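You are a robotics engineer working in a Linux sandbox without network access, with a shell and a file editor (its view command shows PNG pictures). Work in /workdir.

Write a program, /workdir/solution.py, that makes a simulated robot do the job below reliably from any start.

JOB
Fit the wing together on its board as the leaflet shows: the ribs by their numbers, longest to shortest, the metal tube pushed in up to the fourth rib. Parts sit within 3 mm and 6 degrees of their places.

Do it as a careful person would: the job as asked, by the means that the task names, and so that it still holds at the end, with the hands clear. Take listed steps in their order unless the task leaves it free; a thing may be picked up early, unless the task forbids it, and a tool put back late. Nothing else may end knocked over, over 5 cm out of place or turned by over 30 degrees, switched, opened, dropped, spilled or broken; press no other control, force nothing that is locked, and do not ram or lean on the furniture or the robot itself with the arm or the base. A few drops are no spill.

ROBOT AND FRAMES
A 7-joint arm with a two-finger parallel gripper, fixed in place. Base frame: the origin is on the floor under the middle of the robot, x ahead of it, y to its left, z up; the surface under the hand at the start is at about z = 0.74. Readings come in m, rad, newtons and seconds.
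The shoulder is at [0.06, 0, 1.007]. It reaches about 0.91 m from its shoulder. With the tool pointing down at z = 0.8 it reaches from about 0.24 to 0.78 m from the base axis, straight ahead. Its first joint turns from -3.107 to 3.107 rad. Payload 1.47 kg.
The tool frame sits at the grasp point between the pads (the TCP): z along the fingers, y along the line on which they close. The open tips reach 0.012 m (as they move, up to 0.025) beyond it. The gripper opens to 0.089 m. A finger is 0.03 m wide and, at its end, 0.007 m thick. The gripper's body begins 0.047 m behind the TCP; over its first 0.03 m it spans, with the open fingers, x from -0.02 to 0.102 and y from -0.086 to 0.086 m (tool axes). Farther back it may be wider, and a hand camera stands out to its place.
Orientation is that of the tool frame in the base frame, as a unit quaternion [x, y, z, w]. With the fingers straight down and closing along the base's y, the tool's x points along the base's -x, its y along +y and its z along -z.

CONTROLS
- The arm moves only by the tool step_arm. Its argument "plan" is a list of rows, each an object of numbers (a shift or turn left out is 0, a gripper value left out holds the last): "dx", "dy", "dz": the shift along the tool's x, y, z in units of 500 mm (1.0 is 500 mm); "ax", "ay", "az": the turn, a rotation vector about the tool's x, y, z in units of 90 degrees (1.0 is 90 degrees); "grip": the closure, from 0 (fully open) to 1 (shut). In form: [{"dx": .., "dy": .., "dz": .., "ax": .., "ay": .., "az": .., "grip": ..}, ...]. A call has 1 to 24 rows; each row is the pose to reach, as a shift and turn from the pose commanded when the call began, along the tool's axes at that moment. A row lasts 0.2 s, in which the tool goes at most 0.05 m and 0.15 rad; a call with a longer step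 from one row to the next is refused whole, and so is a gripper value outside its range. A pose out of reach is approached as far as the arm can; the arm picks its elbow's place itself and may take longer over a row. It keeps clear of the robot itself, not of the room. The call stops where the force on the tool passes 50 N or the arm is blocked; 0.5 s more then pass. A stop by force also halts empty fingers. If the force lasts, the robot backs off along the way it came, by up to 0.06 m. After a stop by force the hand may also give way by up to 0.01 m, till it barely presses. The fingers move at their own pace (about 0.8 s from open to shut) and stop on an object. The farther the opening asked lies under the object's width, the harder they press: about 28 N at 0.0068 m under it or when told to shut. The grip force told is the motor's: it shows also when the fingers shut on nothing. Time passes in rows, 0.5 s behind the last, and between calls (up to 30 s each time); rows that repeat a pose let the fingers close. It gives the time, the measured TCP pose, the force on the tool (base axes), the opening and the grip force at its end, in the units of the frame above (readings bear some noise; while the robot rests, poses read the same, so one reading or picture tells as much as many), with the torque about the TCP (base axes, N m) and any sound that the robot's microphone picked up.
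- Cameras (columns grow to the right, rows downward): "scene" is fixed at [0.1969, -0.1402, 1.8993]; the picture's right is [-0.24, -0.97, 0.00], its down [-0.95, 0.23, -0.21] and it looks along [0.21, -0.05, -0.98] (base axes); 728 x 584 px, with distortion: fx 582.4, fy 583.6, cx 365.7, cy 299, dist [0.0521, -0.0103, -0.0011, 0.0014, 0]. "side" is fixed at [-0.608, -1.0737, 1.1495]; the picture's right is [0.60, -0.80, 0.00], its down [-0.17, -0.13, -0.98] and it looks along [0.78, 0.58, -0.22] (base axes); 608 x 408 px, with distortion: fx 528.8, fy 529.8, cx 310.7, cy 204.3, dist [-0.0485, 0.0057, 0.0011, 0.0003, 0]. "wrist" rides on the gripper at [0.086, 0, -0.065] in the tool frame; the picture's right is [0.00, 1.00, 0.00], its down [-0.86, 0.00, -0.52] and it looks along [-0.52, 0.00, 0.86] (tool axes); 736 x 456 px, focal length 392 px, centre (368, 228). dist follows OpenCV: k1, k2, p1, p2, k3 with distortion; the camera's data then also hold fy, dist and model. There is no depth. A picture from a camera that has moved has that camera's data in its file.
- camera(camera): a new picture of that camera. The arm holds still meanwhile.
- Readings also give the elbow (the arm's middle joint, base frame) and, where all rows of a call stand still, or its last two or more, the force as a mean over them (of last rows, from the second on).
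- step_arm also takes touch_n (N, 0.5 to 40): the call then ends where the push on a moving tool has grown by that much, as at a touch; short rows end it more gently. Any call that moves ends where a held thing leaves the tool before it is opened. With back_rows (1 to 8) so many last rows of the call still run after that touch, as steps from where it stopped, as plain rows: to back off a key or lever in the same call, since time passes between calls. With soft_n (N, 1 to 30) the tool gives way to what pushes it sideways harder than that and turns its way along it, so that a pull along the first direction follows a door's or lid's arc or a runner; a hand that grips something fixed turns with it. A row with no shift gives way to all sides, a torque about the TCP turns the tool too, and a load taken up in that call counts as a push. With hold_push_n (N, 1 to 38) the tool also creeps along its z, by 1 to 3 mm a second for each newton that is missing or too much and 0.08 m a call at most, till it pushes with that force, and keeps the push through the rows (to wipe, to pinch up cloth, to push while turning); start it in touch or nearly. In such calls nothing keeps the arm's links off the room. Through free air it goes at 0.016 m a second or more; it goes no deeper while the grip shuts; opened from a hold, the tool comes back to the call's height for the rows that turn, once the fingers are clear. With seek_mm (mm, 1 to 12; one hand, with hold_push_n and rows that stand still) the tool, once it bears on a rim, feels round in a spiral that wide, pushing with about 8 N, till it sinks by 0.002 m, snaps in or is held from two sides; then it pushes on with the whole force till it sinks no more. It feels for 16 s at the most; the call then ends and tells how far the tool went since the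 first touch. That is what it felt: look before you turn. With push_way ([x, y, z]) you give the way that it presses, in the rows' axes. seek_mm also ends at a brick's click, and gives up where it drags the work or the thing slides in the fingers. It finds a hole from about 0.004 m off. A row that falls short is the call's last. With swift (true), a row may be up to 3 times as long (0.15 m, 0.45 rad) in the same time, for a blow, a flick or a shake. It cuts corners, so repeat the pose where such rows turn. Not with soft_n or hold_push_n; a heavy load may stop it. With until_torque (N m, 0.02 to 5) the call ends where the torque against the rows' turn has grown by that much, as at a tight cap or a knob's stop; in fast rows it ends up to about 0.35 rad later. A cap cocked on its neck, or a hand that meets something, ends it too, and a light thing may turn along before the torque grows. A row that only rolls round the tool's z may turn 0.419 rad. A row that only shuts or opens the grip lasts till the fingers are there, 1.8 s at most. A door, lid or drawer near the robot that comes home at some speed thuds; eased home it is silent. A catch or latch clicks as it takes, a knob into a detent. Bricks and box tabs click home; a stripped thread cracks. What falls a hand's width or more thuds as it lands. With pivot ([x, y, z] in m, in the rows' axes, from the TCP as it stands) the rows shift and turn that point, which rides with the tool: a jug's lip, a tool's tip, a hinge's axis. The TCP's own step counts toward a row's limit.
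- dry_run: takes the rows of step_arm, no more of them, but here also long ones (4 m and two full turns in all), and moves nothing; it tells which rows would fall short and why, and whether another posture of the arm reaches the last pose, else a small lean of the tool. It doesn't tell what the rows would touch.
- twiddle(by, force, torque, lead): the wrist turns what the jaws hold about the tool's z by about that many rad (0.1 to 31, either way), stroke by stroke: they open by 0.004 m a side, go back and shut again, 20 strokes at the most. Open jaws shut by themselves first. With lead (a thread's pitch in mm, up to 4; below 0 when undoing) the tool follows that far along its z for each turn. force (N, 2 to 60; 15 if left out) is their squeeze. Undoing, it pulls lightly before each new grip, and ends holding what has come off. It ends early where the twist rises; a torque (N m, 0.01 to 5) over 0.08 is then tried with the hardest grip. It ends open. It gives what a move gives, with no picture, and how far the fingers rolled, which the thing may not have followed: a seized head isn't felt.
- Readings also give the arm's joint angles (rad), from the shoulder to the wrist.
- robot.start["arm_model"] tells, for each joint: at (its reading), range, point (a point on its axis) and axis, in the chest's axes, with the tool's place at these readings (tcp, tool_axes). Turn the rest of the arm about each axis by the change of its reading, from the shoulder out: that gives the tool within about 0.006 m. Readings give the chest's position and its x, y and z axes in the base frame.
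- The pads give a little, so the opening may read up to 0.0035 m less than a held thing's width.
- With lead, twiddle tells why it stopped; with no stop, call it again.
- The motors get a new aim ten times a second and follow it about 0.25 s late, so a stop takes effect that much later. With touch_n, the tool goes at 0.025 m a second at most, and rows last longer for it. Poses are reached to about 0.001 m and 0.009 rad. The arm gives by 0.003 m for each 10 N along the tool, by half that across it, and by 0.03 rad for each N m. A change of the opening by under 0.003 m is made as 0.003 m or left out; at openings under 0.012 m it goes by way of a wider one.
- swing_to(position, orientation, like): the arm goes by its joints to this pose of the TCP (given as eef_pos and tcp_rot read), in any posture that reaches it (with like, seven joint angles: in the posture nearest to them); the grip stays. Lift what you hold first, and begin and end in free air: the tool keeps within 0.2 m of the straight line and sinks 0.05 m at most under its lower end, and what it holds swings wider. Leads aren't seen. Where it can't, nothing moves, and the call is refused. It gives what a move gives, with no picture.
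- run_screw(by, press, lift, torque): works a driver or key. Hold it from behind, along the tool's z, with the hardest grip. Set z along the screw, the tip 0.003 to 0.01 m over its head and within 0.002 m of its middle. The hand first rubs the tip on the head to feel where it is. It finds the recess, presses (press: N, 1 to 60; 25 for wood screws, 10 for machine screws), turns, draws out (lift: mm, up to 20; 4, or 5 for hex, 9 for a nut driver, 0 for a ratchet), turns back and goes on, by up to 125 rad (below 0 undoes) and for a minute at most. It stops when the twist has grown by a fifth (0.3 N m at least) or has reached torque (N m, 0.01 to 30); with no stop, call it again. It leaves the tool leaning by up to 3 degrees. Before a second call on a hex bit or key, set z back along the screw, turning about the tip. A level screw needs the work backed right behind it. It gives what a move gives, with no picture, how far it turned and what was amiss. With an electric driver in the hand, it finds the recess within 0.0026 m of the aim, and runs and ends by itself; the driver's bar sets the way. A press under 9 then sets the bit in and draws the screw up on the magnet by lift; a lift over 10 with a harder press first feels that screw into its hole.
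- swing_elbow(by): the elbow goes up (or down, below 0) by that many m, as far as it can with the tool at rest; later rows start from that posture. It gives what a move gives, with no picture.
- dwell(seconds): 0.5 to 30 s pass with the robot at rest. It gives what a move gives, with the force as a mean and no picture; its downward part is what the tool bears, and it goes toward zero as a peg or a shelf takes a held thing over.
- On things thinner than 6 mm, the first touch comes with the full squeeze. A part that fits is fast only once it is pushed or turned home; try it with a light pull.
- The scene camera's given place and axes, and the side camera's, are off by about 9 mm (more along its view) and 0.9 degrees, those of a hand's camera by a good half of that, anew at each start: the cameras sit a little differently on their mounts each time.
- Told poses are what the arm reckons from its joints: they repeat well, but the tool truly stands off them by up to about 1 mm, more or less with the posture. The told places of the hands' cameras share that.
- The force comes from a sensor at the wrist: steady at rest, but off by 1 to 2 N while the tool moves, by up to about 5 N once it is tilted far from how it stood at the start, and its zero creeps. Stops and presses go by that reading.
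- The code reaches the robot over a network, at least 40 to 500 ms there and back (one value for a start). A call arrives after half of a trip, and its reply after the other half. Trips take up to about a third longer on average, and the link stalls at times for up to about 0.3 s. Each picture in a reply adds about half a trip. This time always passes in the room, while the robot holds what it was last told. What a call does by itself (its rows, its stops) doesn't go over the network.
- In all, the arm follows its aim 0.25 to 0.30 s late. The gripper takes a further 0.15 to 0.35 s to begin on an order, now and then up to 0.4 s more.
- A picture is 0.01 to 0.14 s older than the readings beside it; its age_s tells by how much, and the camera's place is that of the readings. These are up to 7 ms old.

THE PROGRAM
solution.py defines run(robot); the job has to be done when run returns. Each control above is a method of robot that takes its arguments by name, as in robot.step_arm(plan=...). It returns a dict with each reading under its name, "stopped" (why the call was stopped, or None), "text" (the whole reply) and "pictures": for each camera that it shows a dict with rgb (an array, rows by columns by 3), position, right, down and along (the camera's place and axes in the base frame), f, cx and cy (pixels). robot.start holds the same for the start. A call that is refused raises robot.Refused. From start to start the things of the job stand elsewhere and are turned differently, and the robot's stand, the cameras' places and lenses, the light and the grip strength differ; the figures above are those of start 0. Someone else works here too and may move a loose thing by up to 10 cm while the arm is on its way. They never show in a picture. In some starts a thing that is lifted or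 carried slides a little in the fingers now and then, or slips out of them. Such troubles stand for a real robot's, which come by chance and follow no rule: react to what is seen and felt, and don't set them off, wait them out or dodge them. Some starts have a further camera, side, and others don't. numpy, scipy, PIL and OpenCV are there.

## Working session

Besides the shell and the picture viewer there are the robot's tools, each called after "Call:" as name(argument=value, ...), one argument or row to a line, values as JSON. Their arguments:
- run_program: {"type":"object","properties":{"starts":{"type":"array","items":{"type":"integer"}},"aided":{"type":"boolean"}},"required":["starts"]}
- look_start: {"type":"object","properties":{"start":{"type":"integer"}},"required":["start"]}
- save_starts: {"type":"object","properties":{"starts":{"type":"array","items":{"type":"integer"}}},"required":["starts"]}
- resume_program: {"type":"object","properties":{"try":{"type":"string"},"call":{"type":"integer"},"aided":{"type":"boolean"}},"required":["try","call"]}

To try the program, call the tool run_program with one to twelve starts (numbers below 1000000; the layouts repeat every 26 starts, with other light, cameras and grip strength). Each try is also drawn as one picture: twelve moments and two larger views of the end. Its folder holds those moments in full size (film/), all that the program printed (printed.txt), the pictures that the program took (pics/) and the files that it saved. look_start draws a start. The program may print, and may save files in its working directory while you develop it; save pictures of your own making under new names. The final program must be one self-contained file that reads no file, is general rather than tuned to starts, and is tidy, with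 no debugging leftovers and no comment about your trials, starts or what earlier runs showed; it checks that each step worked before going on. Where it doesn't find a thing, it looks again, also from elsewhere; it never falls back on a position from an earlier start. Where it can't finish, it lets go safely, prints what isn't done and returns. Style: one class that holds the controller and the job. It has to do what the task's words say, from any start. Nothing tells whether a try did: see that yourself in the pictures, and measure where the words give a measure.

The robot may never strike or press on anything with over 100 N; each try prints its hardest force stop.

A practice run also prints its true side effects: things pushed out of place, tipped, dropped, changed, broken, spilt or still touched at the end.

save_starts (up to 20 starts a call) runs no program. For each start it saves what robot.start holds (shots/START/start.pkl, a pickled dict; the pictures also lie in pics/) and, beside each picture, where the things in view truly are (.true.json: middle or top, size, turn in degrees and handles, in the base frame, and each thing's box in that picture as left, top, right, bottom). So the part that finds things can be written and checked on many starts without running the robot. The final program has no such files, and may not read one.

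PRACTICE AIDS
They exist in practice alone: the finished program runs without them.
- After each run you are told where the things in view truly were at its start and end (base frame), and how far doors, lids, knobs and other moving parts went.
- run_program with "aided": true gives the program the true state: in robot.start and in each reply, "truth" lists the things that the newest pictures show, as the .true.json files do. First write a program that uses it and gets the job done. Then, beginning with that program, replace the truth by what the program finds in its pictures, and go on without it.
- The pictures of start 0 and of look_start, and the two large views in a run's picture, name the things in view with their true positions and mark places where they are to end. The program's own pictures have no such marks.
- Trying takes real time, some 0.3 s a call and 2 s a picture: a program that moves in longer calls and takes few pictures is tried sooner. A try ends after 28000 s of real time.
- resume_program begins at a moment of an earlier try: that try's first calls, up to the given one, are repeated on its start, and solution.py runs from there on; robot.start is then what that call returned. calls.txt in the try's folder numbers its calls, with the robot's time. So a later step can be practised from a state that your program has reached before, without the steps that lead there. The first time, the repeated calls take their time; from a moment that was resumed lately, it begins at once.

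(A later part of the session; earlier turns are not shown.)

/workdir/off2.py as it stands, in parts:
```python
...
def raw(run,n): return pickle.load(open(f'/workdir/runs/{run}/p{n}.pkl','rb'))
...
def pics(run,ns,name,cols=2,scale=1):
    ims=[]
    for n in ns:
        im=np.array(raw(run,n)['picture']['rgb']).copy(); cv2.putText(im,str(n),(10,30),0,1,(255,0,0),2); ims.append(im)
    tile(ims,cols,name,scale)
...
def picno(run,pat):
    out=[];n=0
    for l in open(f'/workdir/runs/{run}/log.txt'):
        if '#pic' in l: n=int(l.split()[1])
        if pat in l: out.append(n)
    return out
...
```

View /workdir/runs/040_start155/film.png

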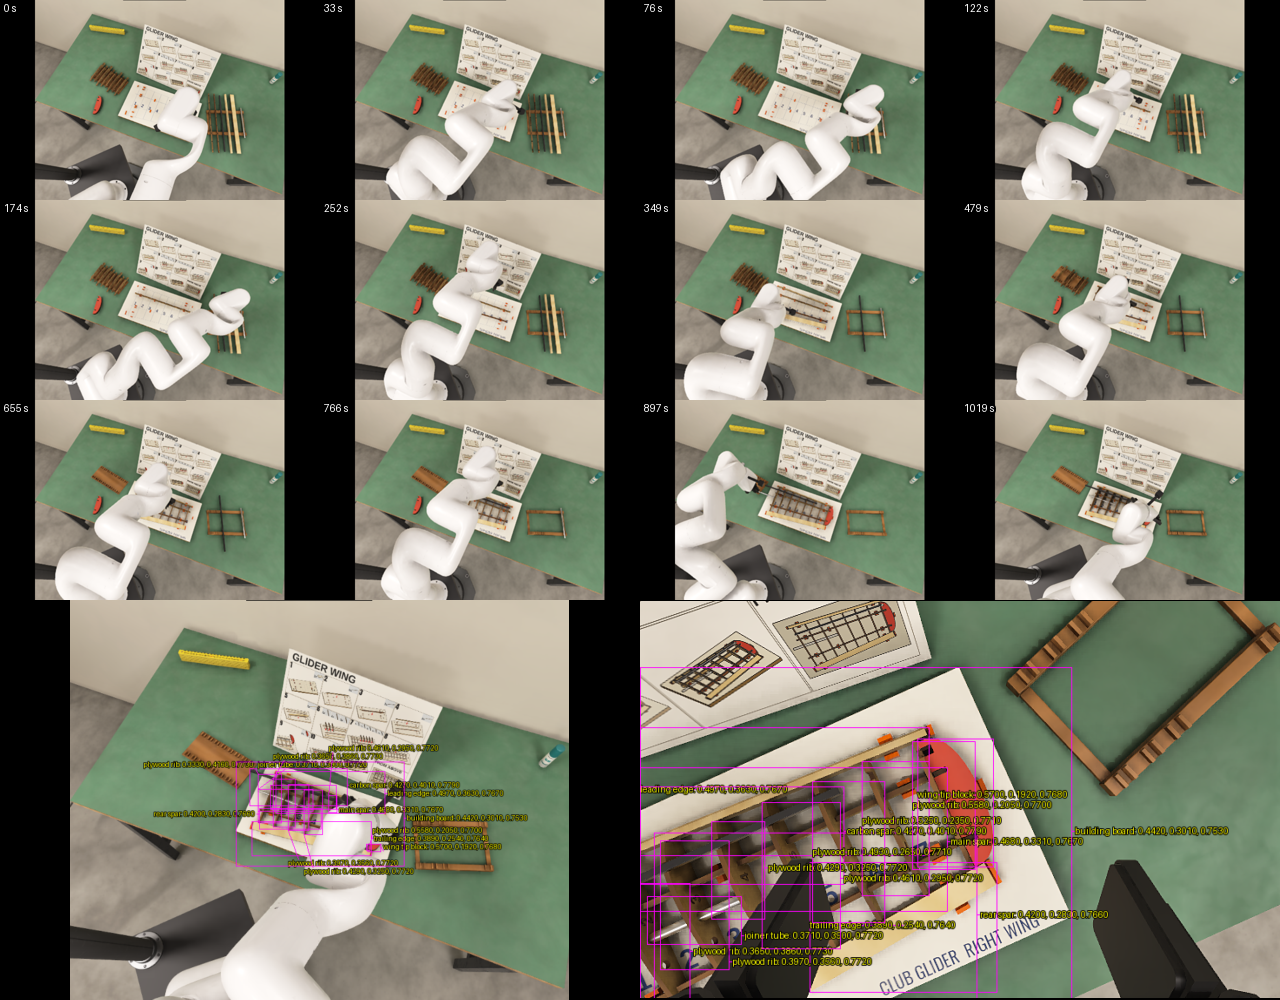

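```bash
cd /workdir && sed -n '500,572p' runs/040_start155/log.txt | cut -c1-230 | grep -v swing; python -c "
from off2 import *
r='040_start155'
a=picno(r,'carbon spar'); print(a)
pics(r,[71,72,73,74,76,89],'a',2,0.9)"
```

```text
[659] ===== carbon spar
   ~663.2 at [ 717.1   12.9 1070.3] h1 e[-0.3 -0.8 -0.1  2.9  1.9 -0.4] F[0.9, 1.9, 0.2] M[-0.29, 0.15, -0.2] o89.0 g0.0  
   ~666.9 at [ 717.1   12.9 1070.3] h1 e[ 0.5 -0.2 -0.1 -0.1  1.9  3. ] F[0.8, 2.0, 0.3] M[-0.3, 0.15, -0.21] o89.0 g0.2  
   #pic 69 e[ 0.5 -0.2 -0.1 -1.   2.9  5. ] j[-0.492, 0.258, 0.576, 1.681, -0.227, 0.705, 0.147]
[668] guesses [(1.56, array([722.,  95.]))]
   ~674.2 at [680.4 115.  881.5] h154 e[ 0.5 -0.1 -0.2  0.9 -2.9  0.7] F[0.4, 0.6, 0.4] M[-0.11, 0.1, -0.01] o89.0 g0.0  
   ~677.2 at [680.4 115.  881.5] h154 e[-0.2 -0.1  0.2  1.4 -0.9  0.6] F[0.2, 0.8, 0.5] M[-0.14, 0.06, -0.02] o89.0 g0.1  
   #pic 70 e[-0.2 -0.   0.2  0.5 -2.8  1.1] j[0.173, 0.564, 0.038, 1.534, -0.103, 0.967, -2.429]
[678] measured carbon spar 0 [721.1  93.3 753.1] ypr[64.  0.  0.] 0.77 True
[678] grip 0.0 [ 0.   0.  26.7] ypr[  0.   0. 180.] [721.1  93.3 779.8] ypr[ 64.   0. 180.] 6.0
   ~682.4 at [719.6  90.3 865. ] h64 e[ 0.3 -0.3 -0.2  3.8 -2.3  1.5] F[0.1, 0.3, 0.5] M[-0.06, 0.04, 0.0] o15.4 g0.0  
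   ~685.3 at [719.6  90.3 834.1] h64 e[-0.   1.  -1.4  1.1 -1.7 -1.9] F[0.2, 0.4, 0.6] M[-0.07, 0.07, -0.01] o15.4 g0.0  
   #pic 71 e[ 0.1  0.9 -1.3  1.4 -1.1  0. ] j[0.15, 0.824, -0.023, 1.216, 0.017, 1.107, -0.991]
[686] hover [ 0.  -0.2 -0.   0.  -0.  -1.6] 186
   ~688.5 at [721.2  93.2 807.8] h64 e[ 0.4  0.8 -0.5  1.1 -1.7 -3.4] F[0.2, 0.5, 0.8] M[-0.09, 0.06, -0.01] o15.4 g0.0  
   ~690.9 at [721.2  93.2 779.8] h64 e[ 0.2 -0.  -0.2  1.1 -1.7 -3.4] F[0.4, 0.5, 0.9] M[-0.09, 0.09, 0.0] o15.4 g0.1 {'touch_n': 5} 
   ~692.2 at [721.2  93.2 779.8] h64 e[ 0.1 -0.1 -0.   1.1 -1.7 -3.4] F[0.3, 0.5, 0.9] M[-0.09, 0.08, 0.0] o6.1 g27.2  
   ~693.7 at [721.2  93.2 809.8] h64 e[-0.3 -0.1 -0.8  1.1 -1.7 -3.4] F[0.0, 0.4, 0.4] M[-0.08, 0.04, 0.0] o6.1 g27.2  
   #pic 72 e[-0.3 -0.1 -0.3  1.4 -1.2 -1.6] j[0.15, 0.859, -0.016, 1.227, 0.012, 1.058, -0.984]
   ~699.9 at [482.3 346.  823.5] h-45 e[ 0.1 -0.1 -0.2  3.4 -0.4  0.2] F[0.1, 0.4, 0.8] M[-0.06, 0.05, 0.0] o6.1 g27.4  
   #pic 73 e[ 0.2  0.1 -0.1  5.1 -1.2  0.7] j[0.852, 0.435, -0.188, 1.908, 0.141, 0.81, 1.37]
[701] board [ 0.39  0.   -0.02  0.01  0.01  0.12] 73
[701] in hand [-0.   -0.13 -0.    0.    0.   -0.5 ] 39
   ~702.4 at [482.4 346.1 816.5] h-45 e[ 0.2 -0.2 -0.5  3.4 -0.4  0.7] F[0.2, 0.1, 0.6] M[-0.02, 0.07, 0.0] o6.1 g27.3  
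   ~704.8 at [482.4 346.1 796.5] h-45 e[  0.3  -0.8 -12.9   2.6  -2.2   0.7] F[0.2, 0.0, 1.4] M[-0.02, 0.09, 0.0] o6.1 g27.2 {'touch_n': 5} stopped in row 9: the force on the tool changed by as much as was asked; the commanded pos
[705] lowered [ 0.4 -0.8 -9.9  2.6 -2.2  0.7]
   ~706.0 at [482.9 345.6 816.5] h-45 e[-0.1 -0.4 -0.1  3.4 -0.4  0.7] F[0.1, 0.4, 0.3] M[-0.07, 0.04, 0.0] o6.1 g27.5  
   ~709.5 at [482.9 345.6 796.5] h-45 e[ 0.8  0.1 -5.   3.4 -0.4  0.7] F[0.0, 0.1, 1.4] M[-0.09, 0.04, 0.01] o6.1 g27.4 {'touch_n': 5} stopped in row 14: the force on the tool changed by as much as was asked; the commanded pose no
[710] lowered [ 0.8  0.1 -2.   3.4 -0.4  0.7]
   ~711.1 at [482.9 345.6 801.5] h-45 e[ 0.   0.3 -0.2  3.4 -0.4  0.7] F[0.3, 0.2, 0.6] M[-0.05, 0.07, 0.0] o14.1 g0.0  
   ~712.7 at [482.9 345.6 846.5] h-45 e[ 0.2  0.5 -0.1  4.2  1.5 -1.2] F[0.0, -0.1, 0.7] M[0.0, 0.04, 0.0] o14.1 g0.1  
   ~714.0 at [420.3 408.3 837.9] h-45 e[ 0.3  0.6  0.1  4.2 -0.2 -1.6] F[0.1, 0.4, 0.4] M[-0.06, 0.06, 0.0] o0.0 g22.3  
   ~714.9 at [420.3 408.3 837.9] h-45 e[ 0.3  0.7  0.1  3.4 -2.1  0.2] F[0.2, 0.4, 0.5] M[-0.07, 0.06, 0.0] o0.0 g23.1  
   ~715.8 at [420.3 408.3 822.9] h-45 e[ 0.2  0.4  0.3  1.6 -1.3  0.2] F[0.0, 0.1, 0.7] M[-0.03, 0.05, 0.01] o0.0 g23.1  
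   ~718.9 at [420.3 408.3 804.9] h-45 e[ 0.3 -0.5 -3.5  4.2 -0.2 -1.6] F[-1.2, -0.9, 7.4] M[-0.16, 0.07, -0.02] o0.0 g22.4 {'touch_n': 8} 
[719] pressed 0.5
   ~720.5 at [420.3 408.3 852.9] h-45 e[ 0.5 -0.   0.   4.2 -0.2 -1.6] F[-0.1, 0.3, 0.6] M[-0.06, 0.02, 0.0] o0.0 g23.0  
   ~722.8 at [544.4 283.5 834.2] h-45 e[-0.2  0.2  1.   4.2 -0.2 -1.6] F[0.2, 0.4, 0.5] M[-0.08, 0.06, 0.0] o0.0 g23.0  
   ~723.7 at [544.4 283.5 834.2] h-45 e[-0.2  0.2  0.9  4.2 -0.2 -1.6] F[0.2, 0.2, 0.5] M[-0.05, 0.06, 0.01] o0.0 g22.5  
   ~724.7 at [544.4 283.5 819.2] h-45 e[-1.   0.5  0.4  4.2 -0.2 -1.6] F[0.3, 0.2, 0.5] M[-0.04, 0.06, 0.0] o0.0 g22.8  
   ~727.8 at [544.4 283.5 801.2] h-45 e[-0.3 -0.7 -3.5  4.2 -0.2 -1.6] F[-1.8, -0.8, 7.3] M[-0.14, 0.1, 0.0] o0.0 g22.1 {'touch_n': 8} 
[728] pressed 0.6
   ~729.3 at [544.4 283.5 849.2] h-45 e[-0.4  0.2  0.7  4.2 -0.2 -1.6] F[0.2, 0.1, 0.6] M[-0.03, 0.05, 0.0] o0.0 g22.6  
   ~733.3 at [369.4 403.3 875.4] h53 e[-0.8  0.3  0.9  1.2 -2.4  3.3] F[0.6, 0.8, -0.7] M[-0.11, 0.08, -0.04] o88.3 g0.0  
   ~736.4 at [369.4 403.3 875.4] h53 e[ 0.  -0.4  0.1  1.4 -3.  -4. ] F[0.5, 1.0, -0.9] M[-0.12, 0.05, -0.04] o88.3 g0.0  
   #pic 74 e[ 0.  -0.4  0.1 -1.1 -3.4 -2.8] j[-0.297, 0.171, 1.105, 2.463, -0.833, 0.098, 0.649]
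[738] board [-0.34 -0.31 -0.08  0.05 -0.04  1.43] 238
[738] crept 2.0
   ~741.3 at [482.5 345.4 865. ] h135 e[ 0.6  0.1  0.2  2.2 -0.2  1.7] F[0.3, 0.3, 0.7] M[-0.06, 0.07, 0.01] o14.4 g0.1  
   ~744.5 at [482.5 345.4 825.4] h135 e[ 0.4  0.  -0.4  4.  -0.9 -0.1] F[0.3, 0.0, 0.9] M[-0.02, 0.06, 0.0] o14.4 g0.0  
   ~747.5 at [482.5 345.4 800.4] h135 e[ 0.4  0.3 -0.1  4.  -0.9 -0.1] F[0.4, 0.1, 0.7] M[-0.02, 0.08, 0.01] o14.4 g0.0 {'touch_n': 5} 
   ~748.8 at [482.5 345.4 800.4] h135 e[ 0.4  0.3  0.   4.  -0.9 -0.1] F[0.4, 0.1, 0.7] M[-0.03, 0.08, 0.01] o6.1 g27.4  
   ~750.1 at [481.1 346.8 800.5] h135 e[-0.2 -0.3 -0.   4.  -0.9 -0.1] F[0.3, 0.2, 0.7] M[-0.03, 0.05, 0.0] o6.1 g27.4 {'touch_n': 4} 
   ~752.0 at [481.1 346.8 800.5] h135 e[-0.2 -0.3 -0.   2.2 -0.2  1.7] F[0.3, 0.1, 0.6] M[-0.03, 0.07, 0.01] o14.1 g0.1  
   ~753.5 at [481.1 346.8 845.5] h135 e[ 0.2 -0.2 -0.7  2.2 -0.2  1.7] F[0.2, 0.3, 0.7] M[-0.06, 0.06, 0.01] o14.1 g0.0  
   ~757.3 at [368.8 403.2 875.4] h53 e[-0.   0.4 -0.1 -0.3 -4.1 -5.5] F[0.8, 1.1, -0.8] M[-0.13, 0.1, -0.04] o89.0 g0.1  
   ~760.6 at [368.8 403.2 875.4] h53 e[ 0.2  0.3  0.   1.8 -4.7 -3. ] F[0.6, 0.9, -0.7] M[-0.11, 0.07, -0.04] o89.0 g0.0  
   #pic 75 e[ 0.2  0.3  0.   1.2 -1.8 -2.8] j[-0.274, 0.155, 1.084, 2.471, -0.777, 0.084, 0.604]
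[762] board [ 0.09  0.11 -0.11  0.06 -0.07  0.55] 247
[762] crept 0.2
   ~764.0 at [500.1 365.  910.7] h45 e[-0.1  0.4  0.1  0.8  0.2  2.3] F[0.6, 0.5, 0.5] M[-0.09, 0.1, 0.0] o89.0 g0.1  
   ~767.0 at [500.1 365.  910.7] h45 e[-0.  -0.1 -0.2 -0.1 -2.5 -4. ] F[0.3, 0.5, 0.6] M[-0.09, 0.09, -0.01] o89.0 g0.0  
   #pic 76 e[ 0.1 -0.  -0.2  0.6 -1.5 -1.2] j[0.698, 0.353, -0.009, 1.759, 0.01, 0.983, -0.103]
[768] board [ 0.2   0.34  0.15  0.05 -0.04 -1.25] 361
[768] inspected carbon spar [ 0.3 -0.   0.   0.   0.   0. ] 124 0.3
[768] ===== tip block
[68, 70, 76, 88]
```

View /workdir/v/a.png

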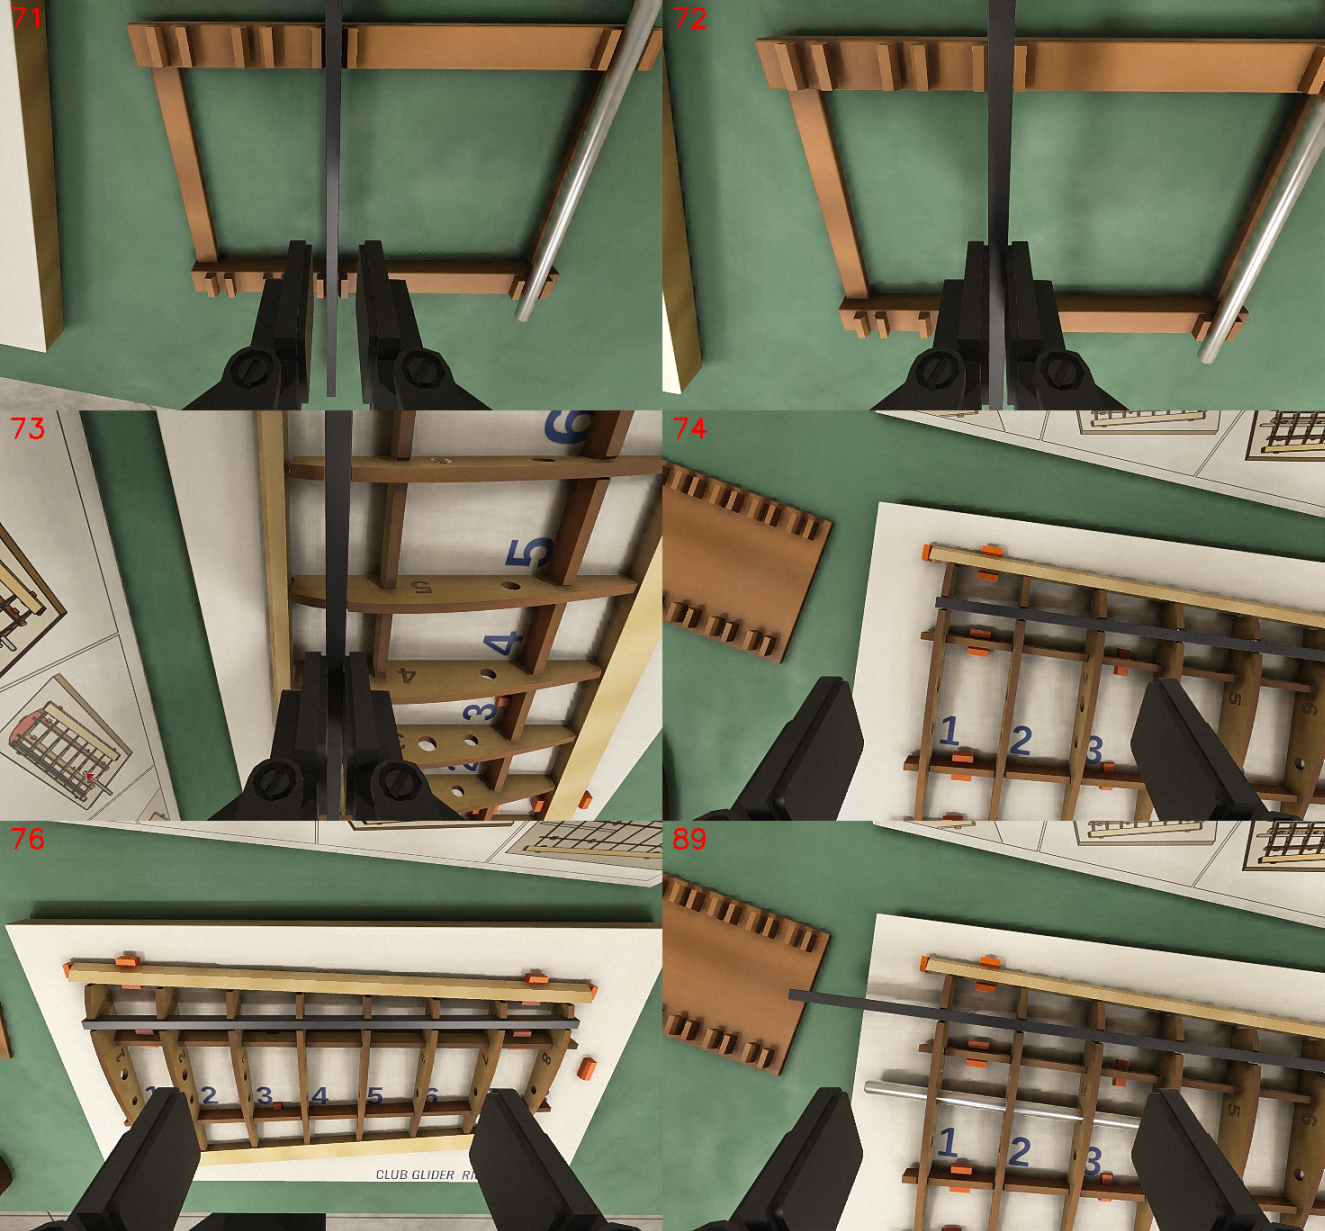

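```bash
cd /workdir && python -c "
from off2 import *
r='040_start155'
for n in range(76,91): print(n, raw(r,n)['time'])
pics(r,[80,81,82,85,86,87],'a',2,0.9)"; sed -n '572,622p' runs/040_start155/log.txt | cut -c1-230 | grep -v swing
```

```text
76 768.2
77 774.7
78 781.3
79 788.5
80 801.2
81 829.3
82 837.1
83 844.2
84 855.1
85 936.3
86 969.6
87 1000.3
88 1005.1
89 1011.6
90 1017.3
[768] ===== tip block
   ~771.3 at [ 150.8  576.1 1070.3] h81 e[ 0.3  0.7 -0.1  1.6 -0.2  2.8] F[0.7, -0.1, -0.9] M[0.05, 0.09, 0.02] o89.0 g0.0  
   ~773.5 at [ 150.8  576.1 1070.3] h81 e[ 0.5  0.3 -0.1  1.8  2.6  2.9] F[0.4, 0.2, -0.8] M[0.02, 0.08, 0.01] o89.0 g0.1  
   #pic 77 e[ 0.5  0.3 -0.1  0.5  3.   2.9] j[1.031, -0.03, 0.379, 1.99, 0.024, 0.634, -0.016]
[775] guesses [(1.94, array([127., 475.]))]
   ~777.5 at [121.8 435.2 875.9] h82 e[ 0.3  0.5  0.1 -3.4  0.1 -5.2] F[0.0, 0.1, -0.7] M[0.02, 0.03, -0.01] o89.0 g0.1  
   ~780.1 at [121.8 435.2 875.9] h82 e[ 0.7  0.1 -0.1 -2.2 -0.2  1. ] F[0.5, 0.0, -0.8] M[0.05, 0.09, 0.02] o89.0 g0.0  
   #pic 78 e[ 0.7  0.1 -0.1 -4.   0.8  1.5] j[0.586, -0.218, 1.018, 2.676, 1.012, 0.086, -0.775]
[781] measured tip block 0 [131.  474.2 741.1] ypr[55.9  0.  -0. ] 0.96 True
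[781] grip 0.0 [ 0.   0.  35.7] ypr[  0.   0. 180.] [131.  474.2 776.8] ypr[ 55.9   0.  180. ] 30.0
   ~784.4 at [129.1 471.4 865. ] h56 e[ 0.2  0.3 -0.1  1.9 -3.5  6. ] F[0.1, 0.1, 0.7] M[-0.02, 0.05, 0.0] o39.0 g0.1  
   ~787.3 at [129.1 471.4 829.1] h56 e[ 0.5 -0.5 -0.7 -3.6  2.6 -1.2] F[0.5, 0.2, 0.7] M[-0.04, 0.11, 0.01] o39.0 g0.0  
   #pic 79 e[ 0.1 -0.3 -0.6 -3.6  2.3  0.9] j[1.372, 0.222, 0.058, 2.196, -0.024, 0.726, 0.468]
[788] hover [ 0.1  0.9 -0.7  0.   0.  -0. ] 206
   ~789.8 at [130.3 474.8 804.1] h56 e[ 0.3 -0.4 -0.2 -3.6  2.6 -1.2] F[0.1, 0.2, 0.8] M[-0.02, 0.04, 0.0] o39.0 g0.1  
   ~791.9 at [130.3 474.8 776.1] h56 e[-0.5 -0.3 -0.1 -3.6  2.6 -1.2] F[0.1, 0.0, 0.9] M[-0.02, 0.05, -0.01] o39.0 g0.1 {'touch_n': 5} 
   ~793.6 at [130.3 474.8 776.1] h56 e[-0.5 -0.3 -0.2 -3.6  2.6 -1.2] F[0.2, 0.0, 0.8] M[-0.02, 0.07, -0.01] o30.1 g28.0  
   ~795.2 at [130.3 474.8 806.1] h56 e[-0.6  0.2 -0.1 -4.5 -0.1 -1.2] F[0.2, 0.1, 0.1] M[-0.03, 0.05, 0.0] o30.1 g28.2  
   ~800.0 at [570.  192.  820.2] h45 e[ 0.4 -0.1  0.3 -1.5  1.1 -2.6] F[0.4, 0.2, 0.5] M[-0.04, 0.09, 0.0] o30.1 g27.5  
   #pic 80 e[ 0.5  0.1  0.2 -0.6  1.7 -0.3] j[0.648, 0.45, -0.314, 1.915, 0.19, 0.803, -0.553]
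[801] board [ 0.46 -0.13  0.01  0.03 -0.02  1.88] 117
[801] in hand [-0.21 -0.17 -0.   -0.   -0.   -1.59] 137
   ~802.5 at [570.7 191.8 813.2] h45 e[ 0.4 -0.3 -0.3 -1.5  1.1  0.8] F[0.3, 0.1, 0.5] M[-0.03, 0.08, 0.0] o30.1 g27.8  
   ~804.4 at [570.7 191.8 793.2] h45 e[  0.6   0.  -17.4  -1.5   1.1   0.8] F[0.1, 0.2, 1.4] M[0.0, 0.05, 0.0] o30.1 g27.4 {'touch_n': 5} stopped in row 6: the force on the tool changed by as much as was asked; the commanded pose 
[804] lowered [  0.6   0.  -14.4  -1.5   1.1   0.8]
   ~805.5 at [571.2 192.3 813.2] h45 e[-0.   0.1  0.7 -1.5  1.1  0.8] F[0.1, 0.0, 0.4] M[0.0, 0.03, 0.0] o30.1 g28.8  
   ~807.3 at [571.2 192.3 793.2] h45 e[  0.7   0.2 -17.2  -1.5   1.1   0.8] F[-0.1, 0.1, 1.3] M[0.02, 0.01, 0.0] o30.1 g27.8 {'touch_n': 5} stopped in row 5: the force on the tool changed by as much as was asked; the commanded pos
[807] lowered [  0.6   0.2 -14.2  -1.5   1.1   0.8]
   ~808.4 at [570.2 191.3 813.2] h45 e[ 0.2 -0.5 -0.3 -1.5  1.1  0.8] F[0.2, 0.1, 0.5] M[-0.03, 0.05, 0.0] o30.1 g27.6  
   ~810.8 at [570.2 191.3 793.2] h45 e[  0.3  -0.2 -12.9  -1.5   1.1   0.8] F[0.1, 0.0, 1.8] M[0.01, 0.09, 0.01] o30.1 g28.2 {'touch_n': 5} stopped in row 8: the force on the tool changed by as much as was asked; the commanded pos
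[811] lowered [ 0.3 -0.2 -9.9 -1.5  1.1  0.8]
   ~812.3 at [570.2 191.3 806.1] h45 e[ 0.2 -0.1  0.  -1.5  1.1  0.8] F[0.2, 0.1, 1.0] M[-0.03, 0.06, 0.0] o38.1 g0.1  
   ~813.8 at [570.2 191.3 851.1] h45 e[ 0.2  0.3 -0.8  0.3  1.8  0.8] F[0.1, 0.2, 0.8] M[-0.05, 0.04, 0.0] o38.1 g0.1  
   ~815.3 at [578.2 195.9 830.6] h45 e[-0.3 -0.1 -0.1 -1.5  3.7 -2.6] F[0.3, 0.1, 0.5] M[-0.03, 0.07, 0.0] o0.0 g22.9  
   ~816.2 at [578.2 195.9 830.6] h45 e[-0.3 -0.1 -0.1 -1.5  3.7 -2.6] F[0.3, 0.2, 0.5] M[-0.04, 0.07, -0.01] o0.0 g23.1  
   ~817.2 at [578.2 195.9 815.6] h45 e[ 0.5  0.5 -0.3 -1.5  3.7 -2.6] F[0.1, -0.1, 0.7] M[0.0, 0.04, 0.0] o0.0 g22.4  
   ~820.7 at [578.2 195.9 797.6] h45 e[ 0.7  0.6 -3.7 -1.5  3.7 -2.6] F[0.1, 0.1, 0.9] M[-0.03, 0.04, 0.01] o0.0 g22.4 {'touch_n': 8} stopped in row 12: the force on the tool changed by as much as was asked; the commanded pose now
[821] pressed 0.7
   ~822.3 at [578.2 195.9 845.6] h45 e[ 0.3  0.2  0.3 -2.3  5.5 -2.6] F[0.1, -0.1, 0.5] M[-0.01, 0.05, 0.0] o0.0 g22.4  
   ~824.7 at [532.9 178.3 865. ] h21 e[-0.4 -0.1 -0.9  2.5  1.  -2.3] F[1.0, 1.6, -0.1] M[-0.24, 0.14, -0.13] o89.0 g0.0  
   ~828.1 at [532.9 178.3 860.3] h21 e[ 0.1  0.  -0.3  4.1 -1.   0.6] F[1.1, 1.2, -0.2] M[-0.19, 0.15, -0.1] o89.0 g0.1  
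   #pic 81 e[-0.  -0.2 -0.3  2.6  0.5  2.7] j[-0.574, 0.166, 0.801, 2.468, -0.902, 0.035, 0.723]
[829] board [-0.21 -0.65  0.27  0.01 -0.23  1.64] 245
[829] inspected tip block [ 0.4 -0.2  0.1  0.  -0.  -1.8] 152 0.6
[829] ===== tube
   ~832.3 at [ 717.1   12.9 1070.3] h1 e[ 0.1  0.4  0.3 -1.4 -2.5  0.5] F[1.4, 1.8, 0.2] M[-0.28, 0.21, -0.18] o89.0 g0.1  
```

View /workdir/v/a.png

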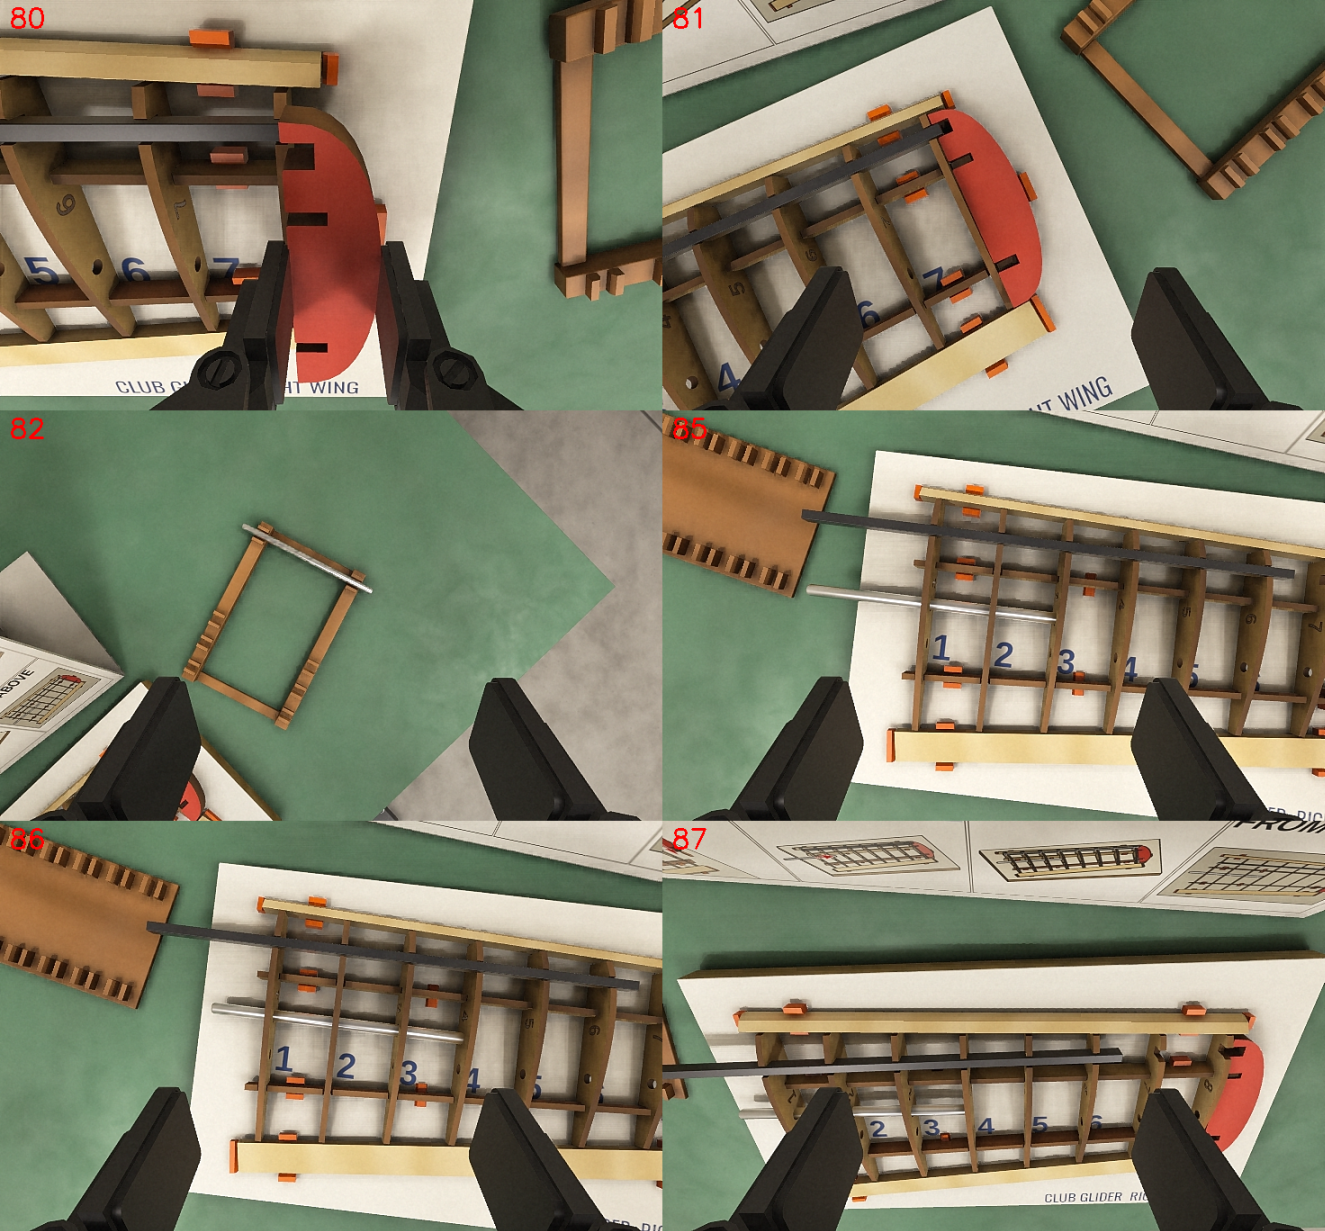

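```bash
cd /workdir && for d in runs/03[2-9]_* runs/040_*; do n=$(grep -c poked $d/log.txt 2>/dev/null); if [ "${n:-0}" -gt 0 ]; then echo "$d $(grep poked $d/log.txt | tail -1 | cut -d' ' -f3-) n=$n | $(grep -c 'slipped' $d/printed.txt) slips | $(grep 'pushed' $d/log.txt | awk '{printf "%s ",$3}') | crept $(grep 'crept' $d/log.txt | awk '{printf "%s ",$3}')"; fi; done; python -c "
from off2 import *
r='040_start151'
a=picno(r,'poked'); print(a)
n=a[-1]
pics(r,[n-1,n,n+1,n+2,n+4,n+5],'a',2,0.9)"; ls runs/040_start155/film
```

```text
runs/032_start69 0 0 [-39.2  -0.6   0.8] n=1 | 0 slips | -1.4  | crept 0.2 1.0 
runs/032_start72 0 0 [-39.2   0.5   0.1] n=1 | 0 slips | -1.6  | crept -1.2 -0.8 
runs/032_start79 0 0 [-39.7   0.4   0.8] n=1 | 0 slips | -1.4  | crept -0.2 0.8 
runs/032_start80 0 0 [-40.6  -0.5   0.2] n=1 | 0 slips | -1.7  | crept 0.3 1.3 
runs/032_start82 0 0 [-41.   -0.4   0.3] n=1 | 0 slips | -1.0  | crept -0.3 1.5 -0.2 
runs/033_start100 0 0 [-40.1   0.7   0.5] n=1 | 0 slips | -1.2  | crept 0.5 2.3 0.2 
runs/033_start101 0 0 [-40.    0.    0.3] n=1 | 0 slips | -1.0  | crept 0.5 1.0 
runs/033_start102 0 0 [-40.5   0.5   0.4] n=1 | 1 slips | -1.4  | crept 1.3 3.2 0.2 
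runs/033_start103 0 0 [-40.5  -0.3  -0.1] n=1 | 0 slips | -1.8  | crept 0.8 2.2 0.5 
runs/033_start104 0 0 [-40.3  -0.    0.6] n=1 | 1 slips | -1.0  | crept -0.7 0.7 
runs/033_start106 0 0 [-55.8  -0.2   0.6] n=10 | 1 slips | 40.4 -1.9  | crept 1.2 4.7 0.0 
runs/033_start108 0 0 [-39.9   0.    0.2] n=1 | 0 slips | -1.5  | crept 2.3 -0.5 -0.0 
runs/033_start109 0 0 [-40.1   0.1   0.6] n=1 | 0 slips | -1.3  | crept 2.0 -0.0 1.3 
runs/033_start111 0 0 [-40.   -0.1   0.2] n=1 | 0 slips | -1.2  | crept 0.3 1.5 -0.2 
runs/036_start112 0 0 [-39.4   0.1  -0.1] n=1 | 0 slips | -1.5  | crept -0.3 1.0 
runs/036_start113 0 0 [-39.9   0.    0.7] n=1 | 0 slips | -1.3  | crept 0.8 1.0 
runs/036_start115 0 0 [-40.3  -0.2   0.4] n=1 | 0 slips | -1.6  | crept 1.0 1.5 0.0 
runs/036_start116 0 4.2 [-39.3  -0.4   4.4] n=5 | 2 slips | -1.4  | crept 1.0 1.0 1.5 0.2 
runs/036_start117 0 0 [-39.8  -0.1  -0.1] n=1 | 0 slips | -1.3  | crept 0.0 0.3 
runs/036_start118 0 0 [-40.    0.3   0.2] n=1 | 0 slips | -1.6  | crept 0.2 0.8 
runs/036_start119 0 0 [-40.2  -0.6   0.5] n=1 | 0 slips | -1.1  | crept 0.5 1.0 
runs/036_start121 0 0 [-40.3   0.6   0.3] n=1 | 2 slips | -0.9  | crept 0.0 0.5 
runs/036_start122 0 0 [-39.9   0.2  -0.2] n=1 | 0 slips | -1.1  | crept 1.8 -0.3 0.2 
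runs/036_start123 0 0 [-39.7  -0.1   0.8] n=1 | 0 slips | -1.4  | crept 0.0 1.7 0.7 
runs/037_start114 0 0 [-40.3  -0.    0.5] n=1 | 1 slips | -1.1  | crept 1.0 1.5 0.2 1.0 
runs/037_start123 0 0 [-39.9   0.2  -0. ] n=1 | 0 slips | -1.3  | crept 0.3 1.2 
runs/037_start124 0 2.8 [-40.1  -0.1   3.1] n=4 | 1 slips | -1.3  | crept 0.7 1.8 -0.3 
runs/037_start126 0 0 [-39.9  -0.3   0. ] n=1 | 0 slips | -1.4  | crept 0.3 1.0 
runs/037_start127 0 0 [-39.3   0.1  -0. ] n=1 | 1 slips | -2.1  | crept 1.0 1.5 0.5 
runs/037_start128 0 0 [-39.7   0.1   0.4] n=1 | 0 slips | -1.6  | crept 0.8 1.8 0.0 
runs/037_start129 0 0 [-40.3   0.3  -0. ] n=1 | 0 slips | -1.4  | crept -0.3 0.8 
runs/037_start130 0 0 [-40.4  -0.3   0.1] n=1 | 0 slips | -1.3  | crept 0.5 1.0 
runs/037_start131 0 0 [-40.2  -0.3   1. ] n=1 | 2 slips | -1.7  | crept 1.5 0.2 0.2 0.8 
runs/037_start132 0 0 [-39.9  -0.2   0.3] n=1 | 2 slips | -1.2  | crept 0.5 1.7 -0.0 
runs/037_start133 0 -1.4 [-39.8   0.4  -0.7] n=3 | 0 slips | -1.8  | crept 0.8 2.7 0.0 
runs/038_start124 0 0 [-40.4   0.1   0. ] n=1 | 2 slips | -1.5  | crept 1.5 -0.2 1.0 
runs/038_start125 0 0 [-40.4  -0.4   0.3] n=1 | 0 slips | -1.4  | crept 1.2 2.0 -0.0 
runs/038_start134 0 0 [-40.8   0.2   0.8] n=1 | 2 slips | -0.8  | crept 1.8 -0.3 -0.2 1.0 
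runs/038_start135 0 0 [-39.8  -0.2   0.2] n=1 | 0 slips | -1.7  | crept 1.3 2.2 0.2 
runs/038_start136 0 0 [-39.5  -0.6  -0.2] n=1 | 0 slips | -1.5  | crept -0.5 0.5 
runs/038_start137 0 0 [-40.4   0.7   0.7] n=1 | 2 slips | -1.5  | crept 0.5 1.5 -0.8 
runs/038_start138 0 0 [-40.   -0.1   0.3] n=1 | 0 slips | -1.4  | crept -0.2 0.7 
runs/038_start139 0 2.8 [-38.9   0.3   2.7] n=4 | 4 slips | -1.2  | crept -0.2 1.5 -0.0 
runs/038_start140 0 0 [-40.9  -0.2   0.5] n=1 | 0 slips | -1.4  | crept 0.2 1.8 -0.8 
runs/038_start142 0 0 [-39.5  -0.6   0.2] n=1 | 3 slips | -1.5  | crept 0.5 1.2 
runs/038_start143 0 0 [-40.3   0.1   0.4] n=1 | 0 slips | -1.6  | crept 0.7 2.5 -0.0 
runs/040_start144 0 0 [-39.9  -0.2   0.1] n=1 | 0 slips | -1.7  | crept 0.0 0.5 
runs/040_start145 0 4.2 [-38.9  -0.1   4.3] n=5 | 1 slips | -1.5  | crept -0.8 0.5 
runs/040_start146 0 0 [-40.4   0.    0.5] n=1 | 1 slips | -1.4  | crept -0.5 0.7 
runs/040_start147 0 0 [-39.7   0.3   0. ] n=1 | 2 slips | -0.9  | crept 1.0 1.5 0.0 
runs/040_start148 0 0 [-40.2  -0.8  -0.2] n=1 | 2 slips | -1.5  | crept 0.8 1.0 
runs/040_start149 0 0 [-39.3  -0.2  -0.1] n=1 | 1 slips | -1.5  | crept 1.2 2.2 0.0 
runs/040_start150 0 0 [-39.2   0.6  -0. ] n=1 | 0 slips | -2.2  | crept 0.2 0.3 1.2 
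runs/040_start151 0 5.6 [-40.5  -0.3   5.8] n=6 | 3 slips | -1.8  | crept 1.2 2.5 0.3 
runs/040_start152 0 0 [-40.6  -0.3   0.7] n=1 | 0 slips | -1.4  | crept 0.2 1.0 
runs/040_start153 0 0 [-39.4   0.3   0.4] n=1 | 0 slips | -1.1  | crept 1.0 1.5 -0.2 
runs/040_start154 0 0 [-39.7   0.1  -0. ] n=1 | 0 slips | -0.4  | crept 0.8 1.3 
runs/040_start155 0 5.6 [-39.6   0.9   5.4] n=6 | 1 slips | -2.7 -0.5  | crept 2.0 0.2 1.2 
[118, 118, 118, 118, 118, 118]
00_0s.png
01_33s.png
02_76s.png
03_122s.png
04_174s.png
05_252s.png
06_349s.png
07_479s.png
08_655s.png
09_766s.png
10_897s.png
11_1019s.png
```

View /workdir/v/a.png

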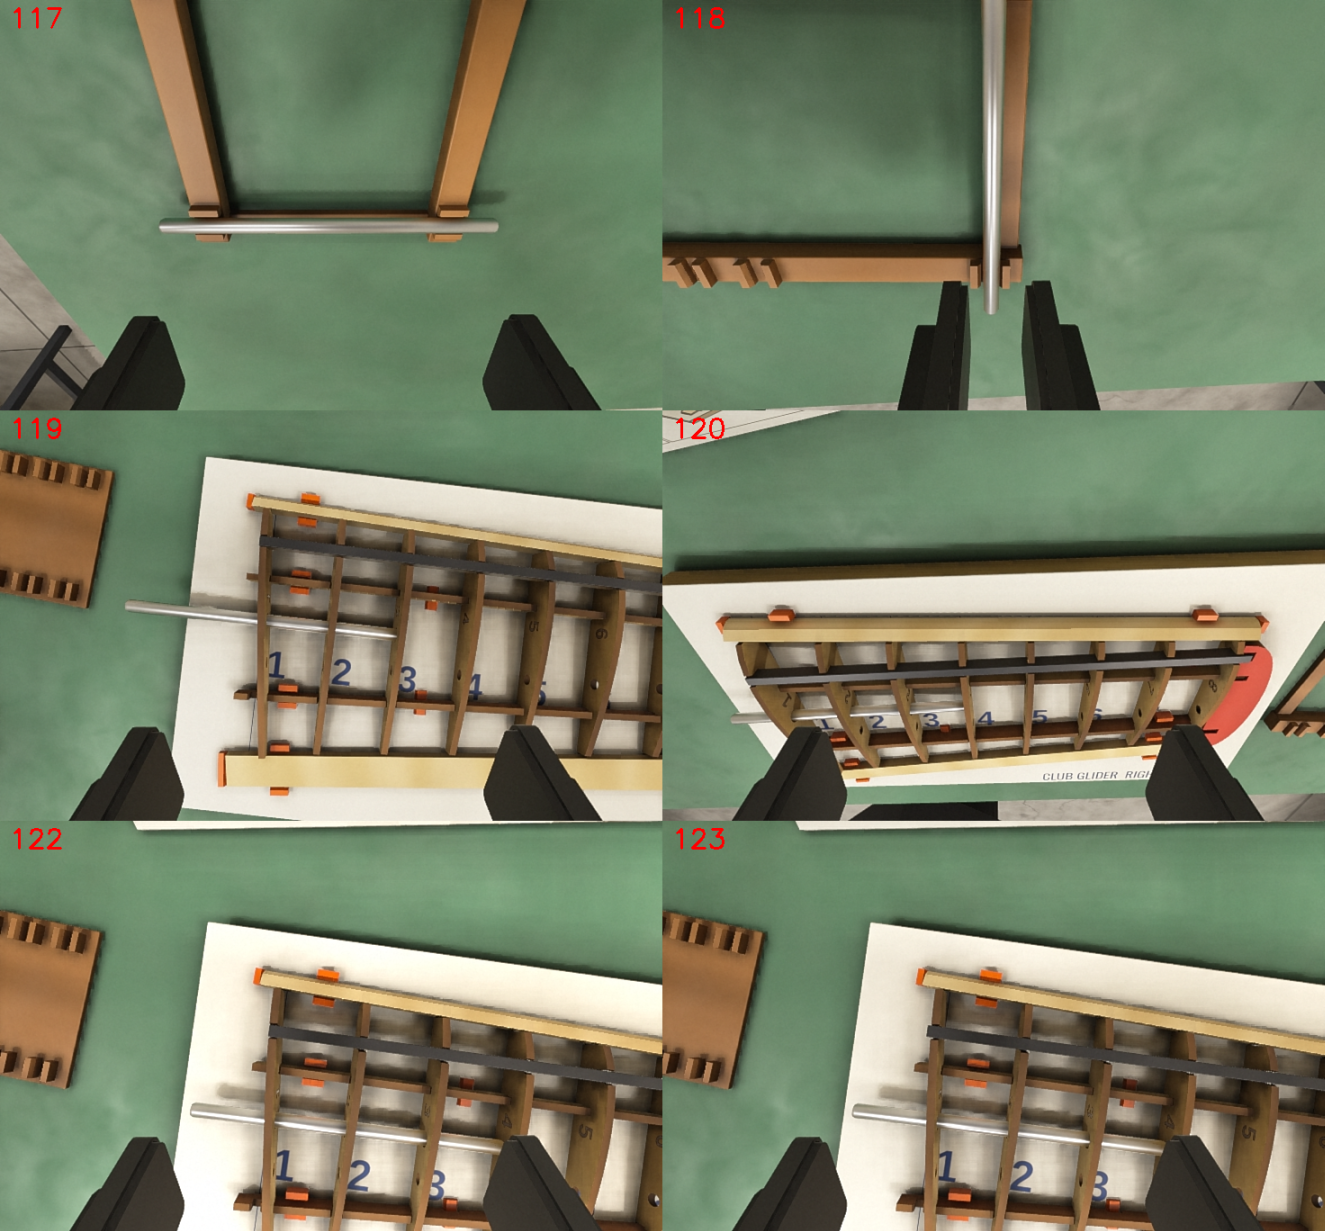

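```bash
cd /workdir && python -c "
import cv2,numpy as np
ims=[cv2.imread('runs/040_start155/film/'+n) for n in ('10_897s.png','11_1019s.png')]
print(ims[0].shape)
h,w=ims[0].shape[:2]
cv2.imwrite('v/a.png',np.hstack([cv2.resize(i[int(.2*h):int(.75*h),int(.15*w):int(.7*w)],None,fx=640/(.55*w),fy=640/(.55*w),interpolation=cv2.INTER_CUBIC) for i in ims]))"; grep -n "" runs/040_start155/calls.txt | sed -n '455,520p' | cut -c1-110
```

```text
(400, 640, 3)
455:455 712.7 s step_arm
456:456 714.0 s step_arm
457:457 714.9 s step_arm
458:458 715.8 s step_arm
459:459 718.9 s step_arm
460:460 720.5 s step_arm
461:461 722.8 s step_arm
462:462 723.7 s step_arm
463:463 724.7 s step_arm
464:464 727.8 s step_arm
465:465 729.3 s step_arm
466:466 733.3 s step_arm
467:467 735.5 s swing_to
468:468 736.4 s step_arm
469:469 737.6 s dwell
470:470 737.8 s camera
471:471 741.3 s step_arm
472:472 743.6 s swing_to
473:473 744.5 s step_arm
474:474 747.5 s step_arm
475:475 748.8 s step_arm
476:476 750.1 s step_arm
477:477 752.0 s step_arm
478:478 753.5 s step_arm
479:479 757.3 s step_arm
480:480 759.7 s swing_to
481:481 760.6 s step_arm
482:482 761.8 s dwell
483:483 762.0 s camera
484:484 764.0 s step_arm
485:485 766.1 s swing_to
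486:486 767.0 s step_arm
487:487 768.2 s dwell
488:488 768.4 s camera
489:489 771.3 s step_arm
490:490 772.6 s swing_to
491:491 773.5 s step_arm
492:492 774.7 s dwell
493:493 774.9 s camera
494:494 777.5 s step_arm
495:495 779.2 s swing_to
496:496 780.1 s step_arm
497:497 781.3 s dwell
498:498 781.5 s camera
499:499 784.4 s step_arm
500:500 786.4 s swing_to
501:501 787.3 s step_arm
502:502 788.5 s dwell
503:503 788.7 s camera
504:504 789.8 s step_arm
505:505 791.9 s step_arm
506:506 793.6 s step_arm
507:507 795.2 s step_arm
508:508 800.0 s step_arm
509:509 801.2 s dwell
510:510 801.4 s camera
511:511 802.5 s step_arm
512:512 804.4 s step_arm
513:513 805.5 s step_arm
514:514 807.3 s step_arm
515:515 808.4 s step_arm
516:516 810.8 s step_arm
517:517 812.3 s step_arm
518:518 813.8 s step_arm
519:519 815.3 s step_arm
520:520 816.2 s step_arm
```

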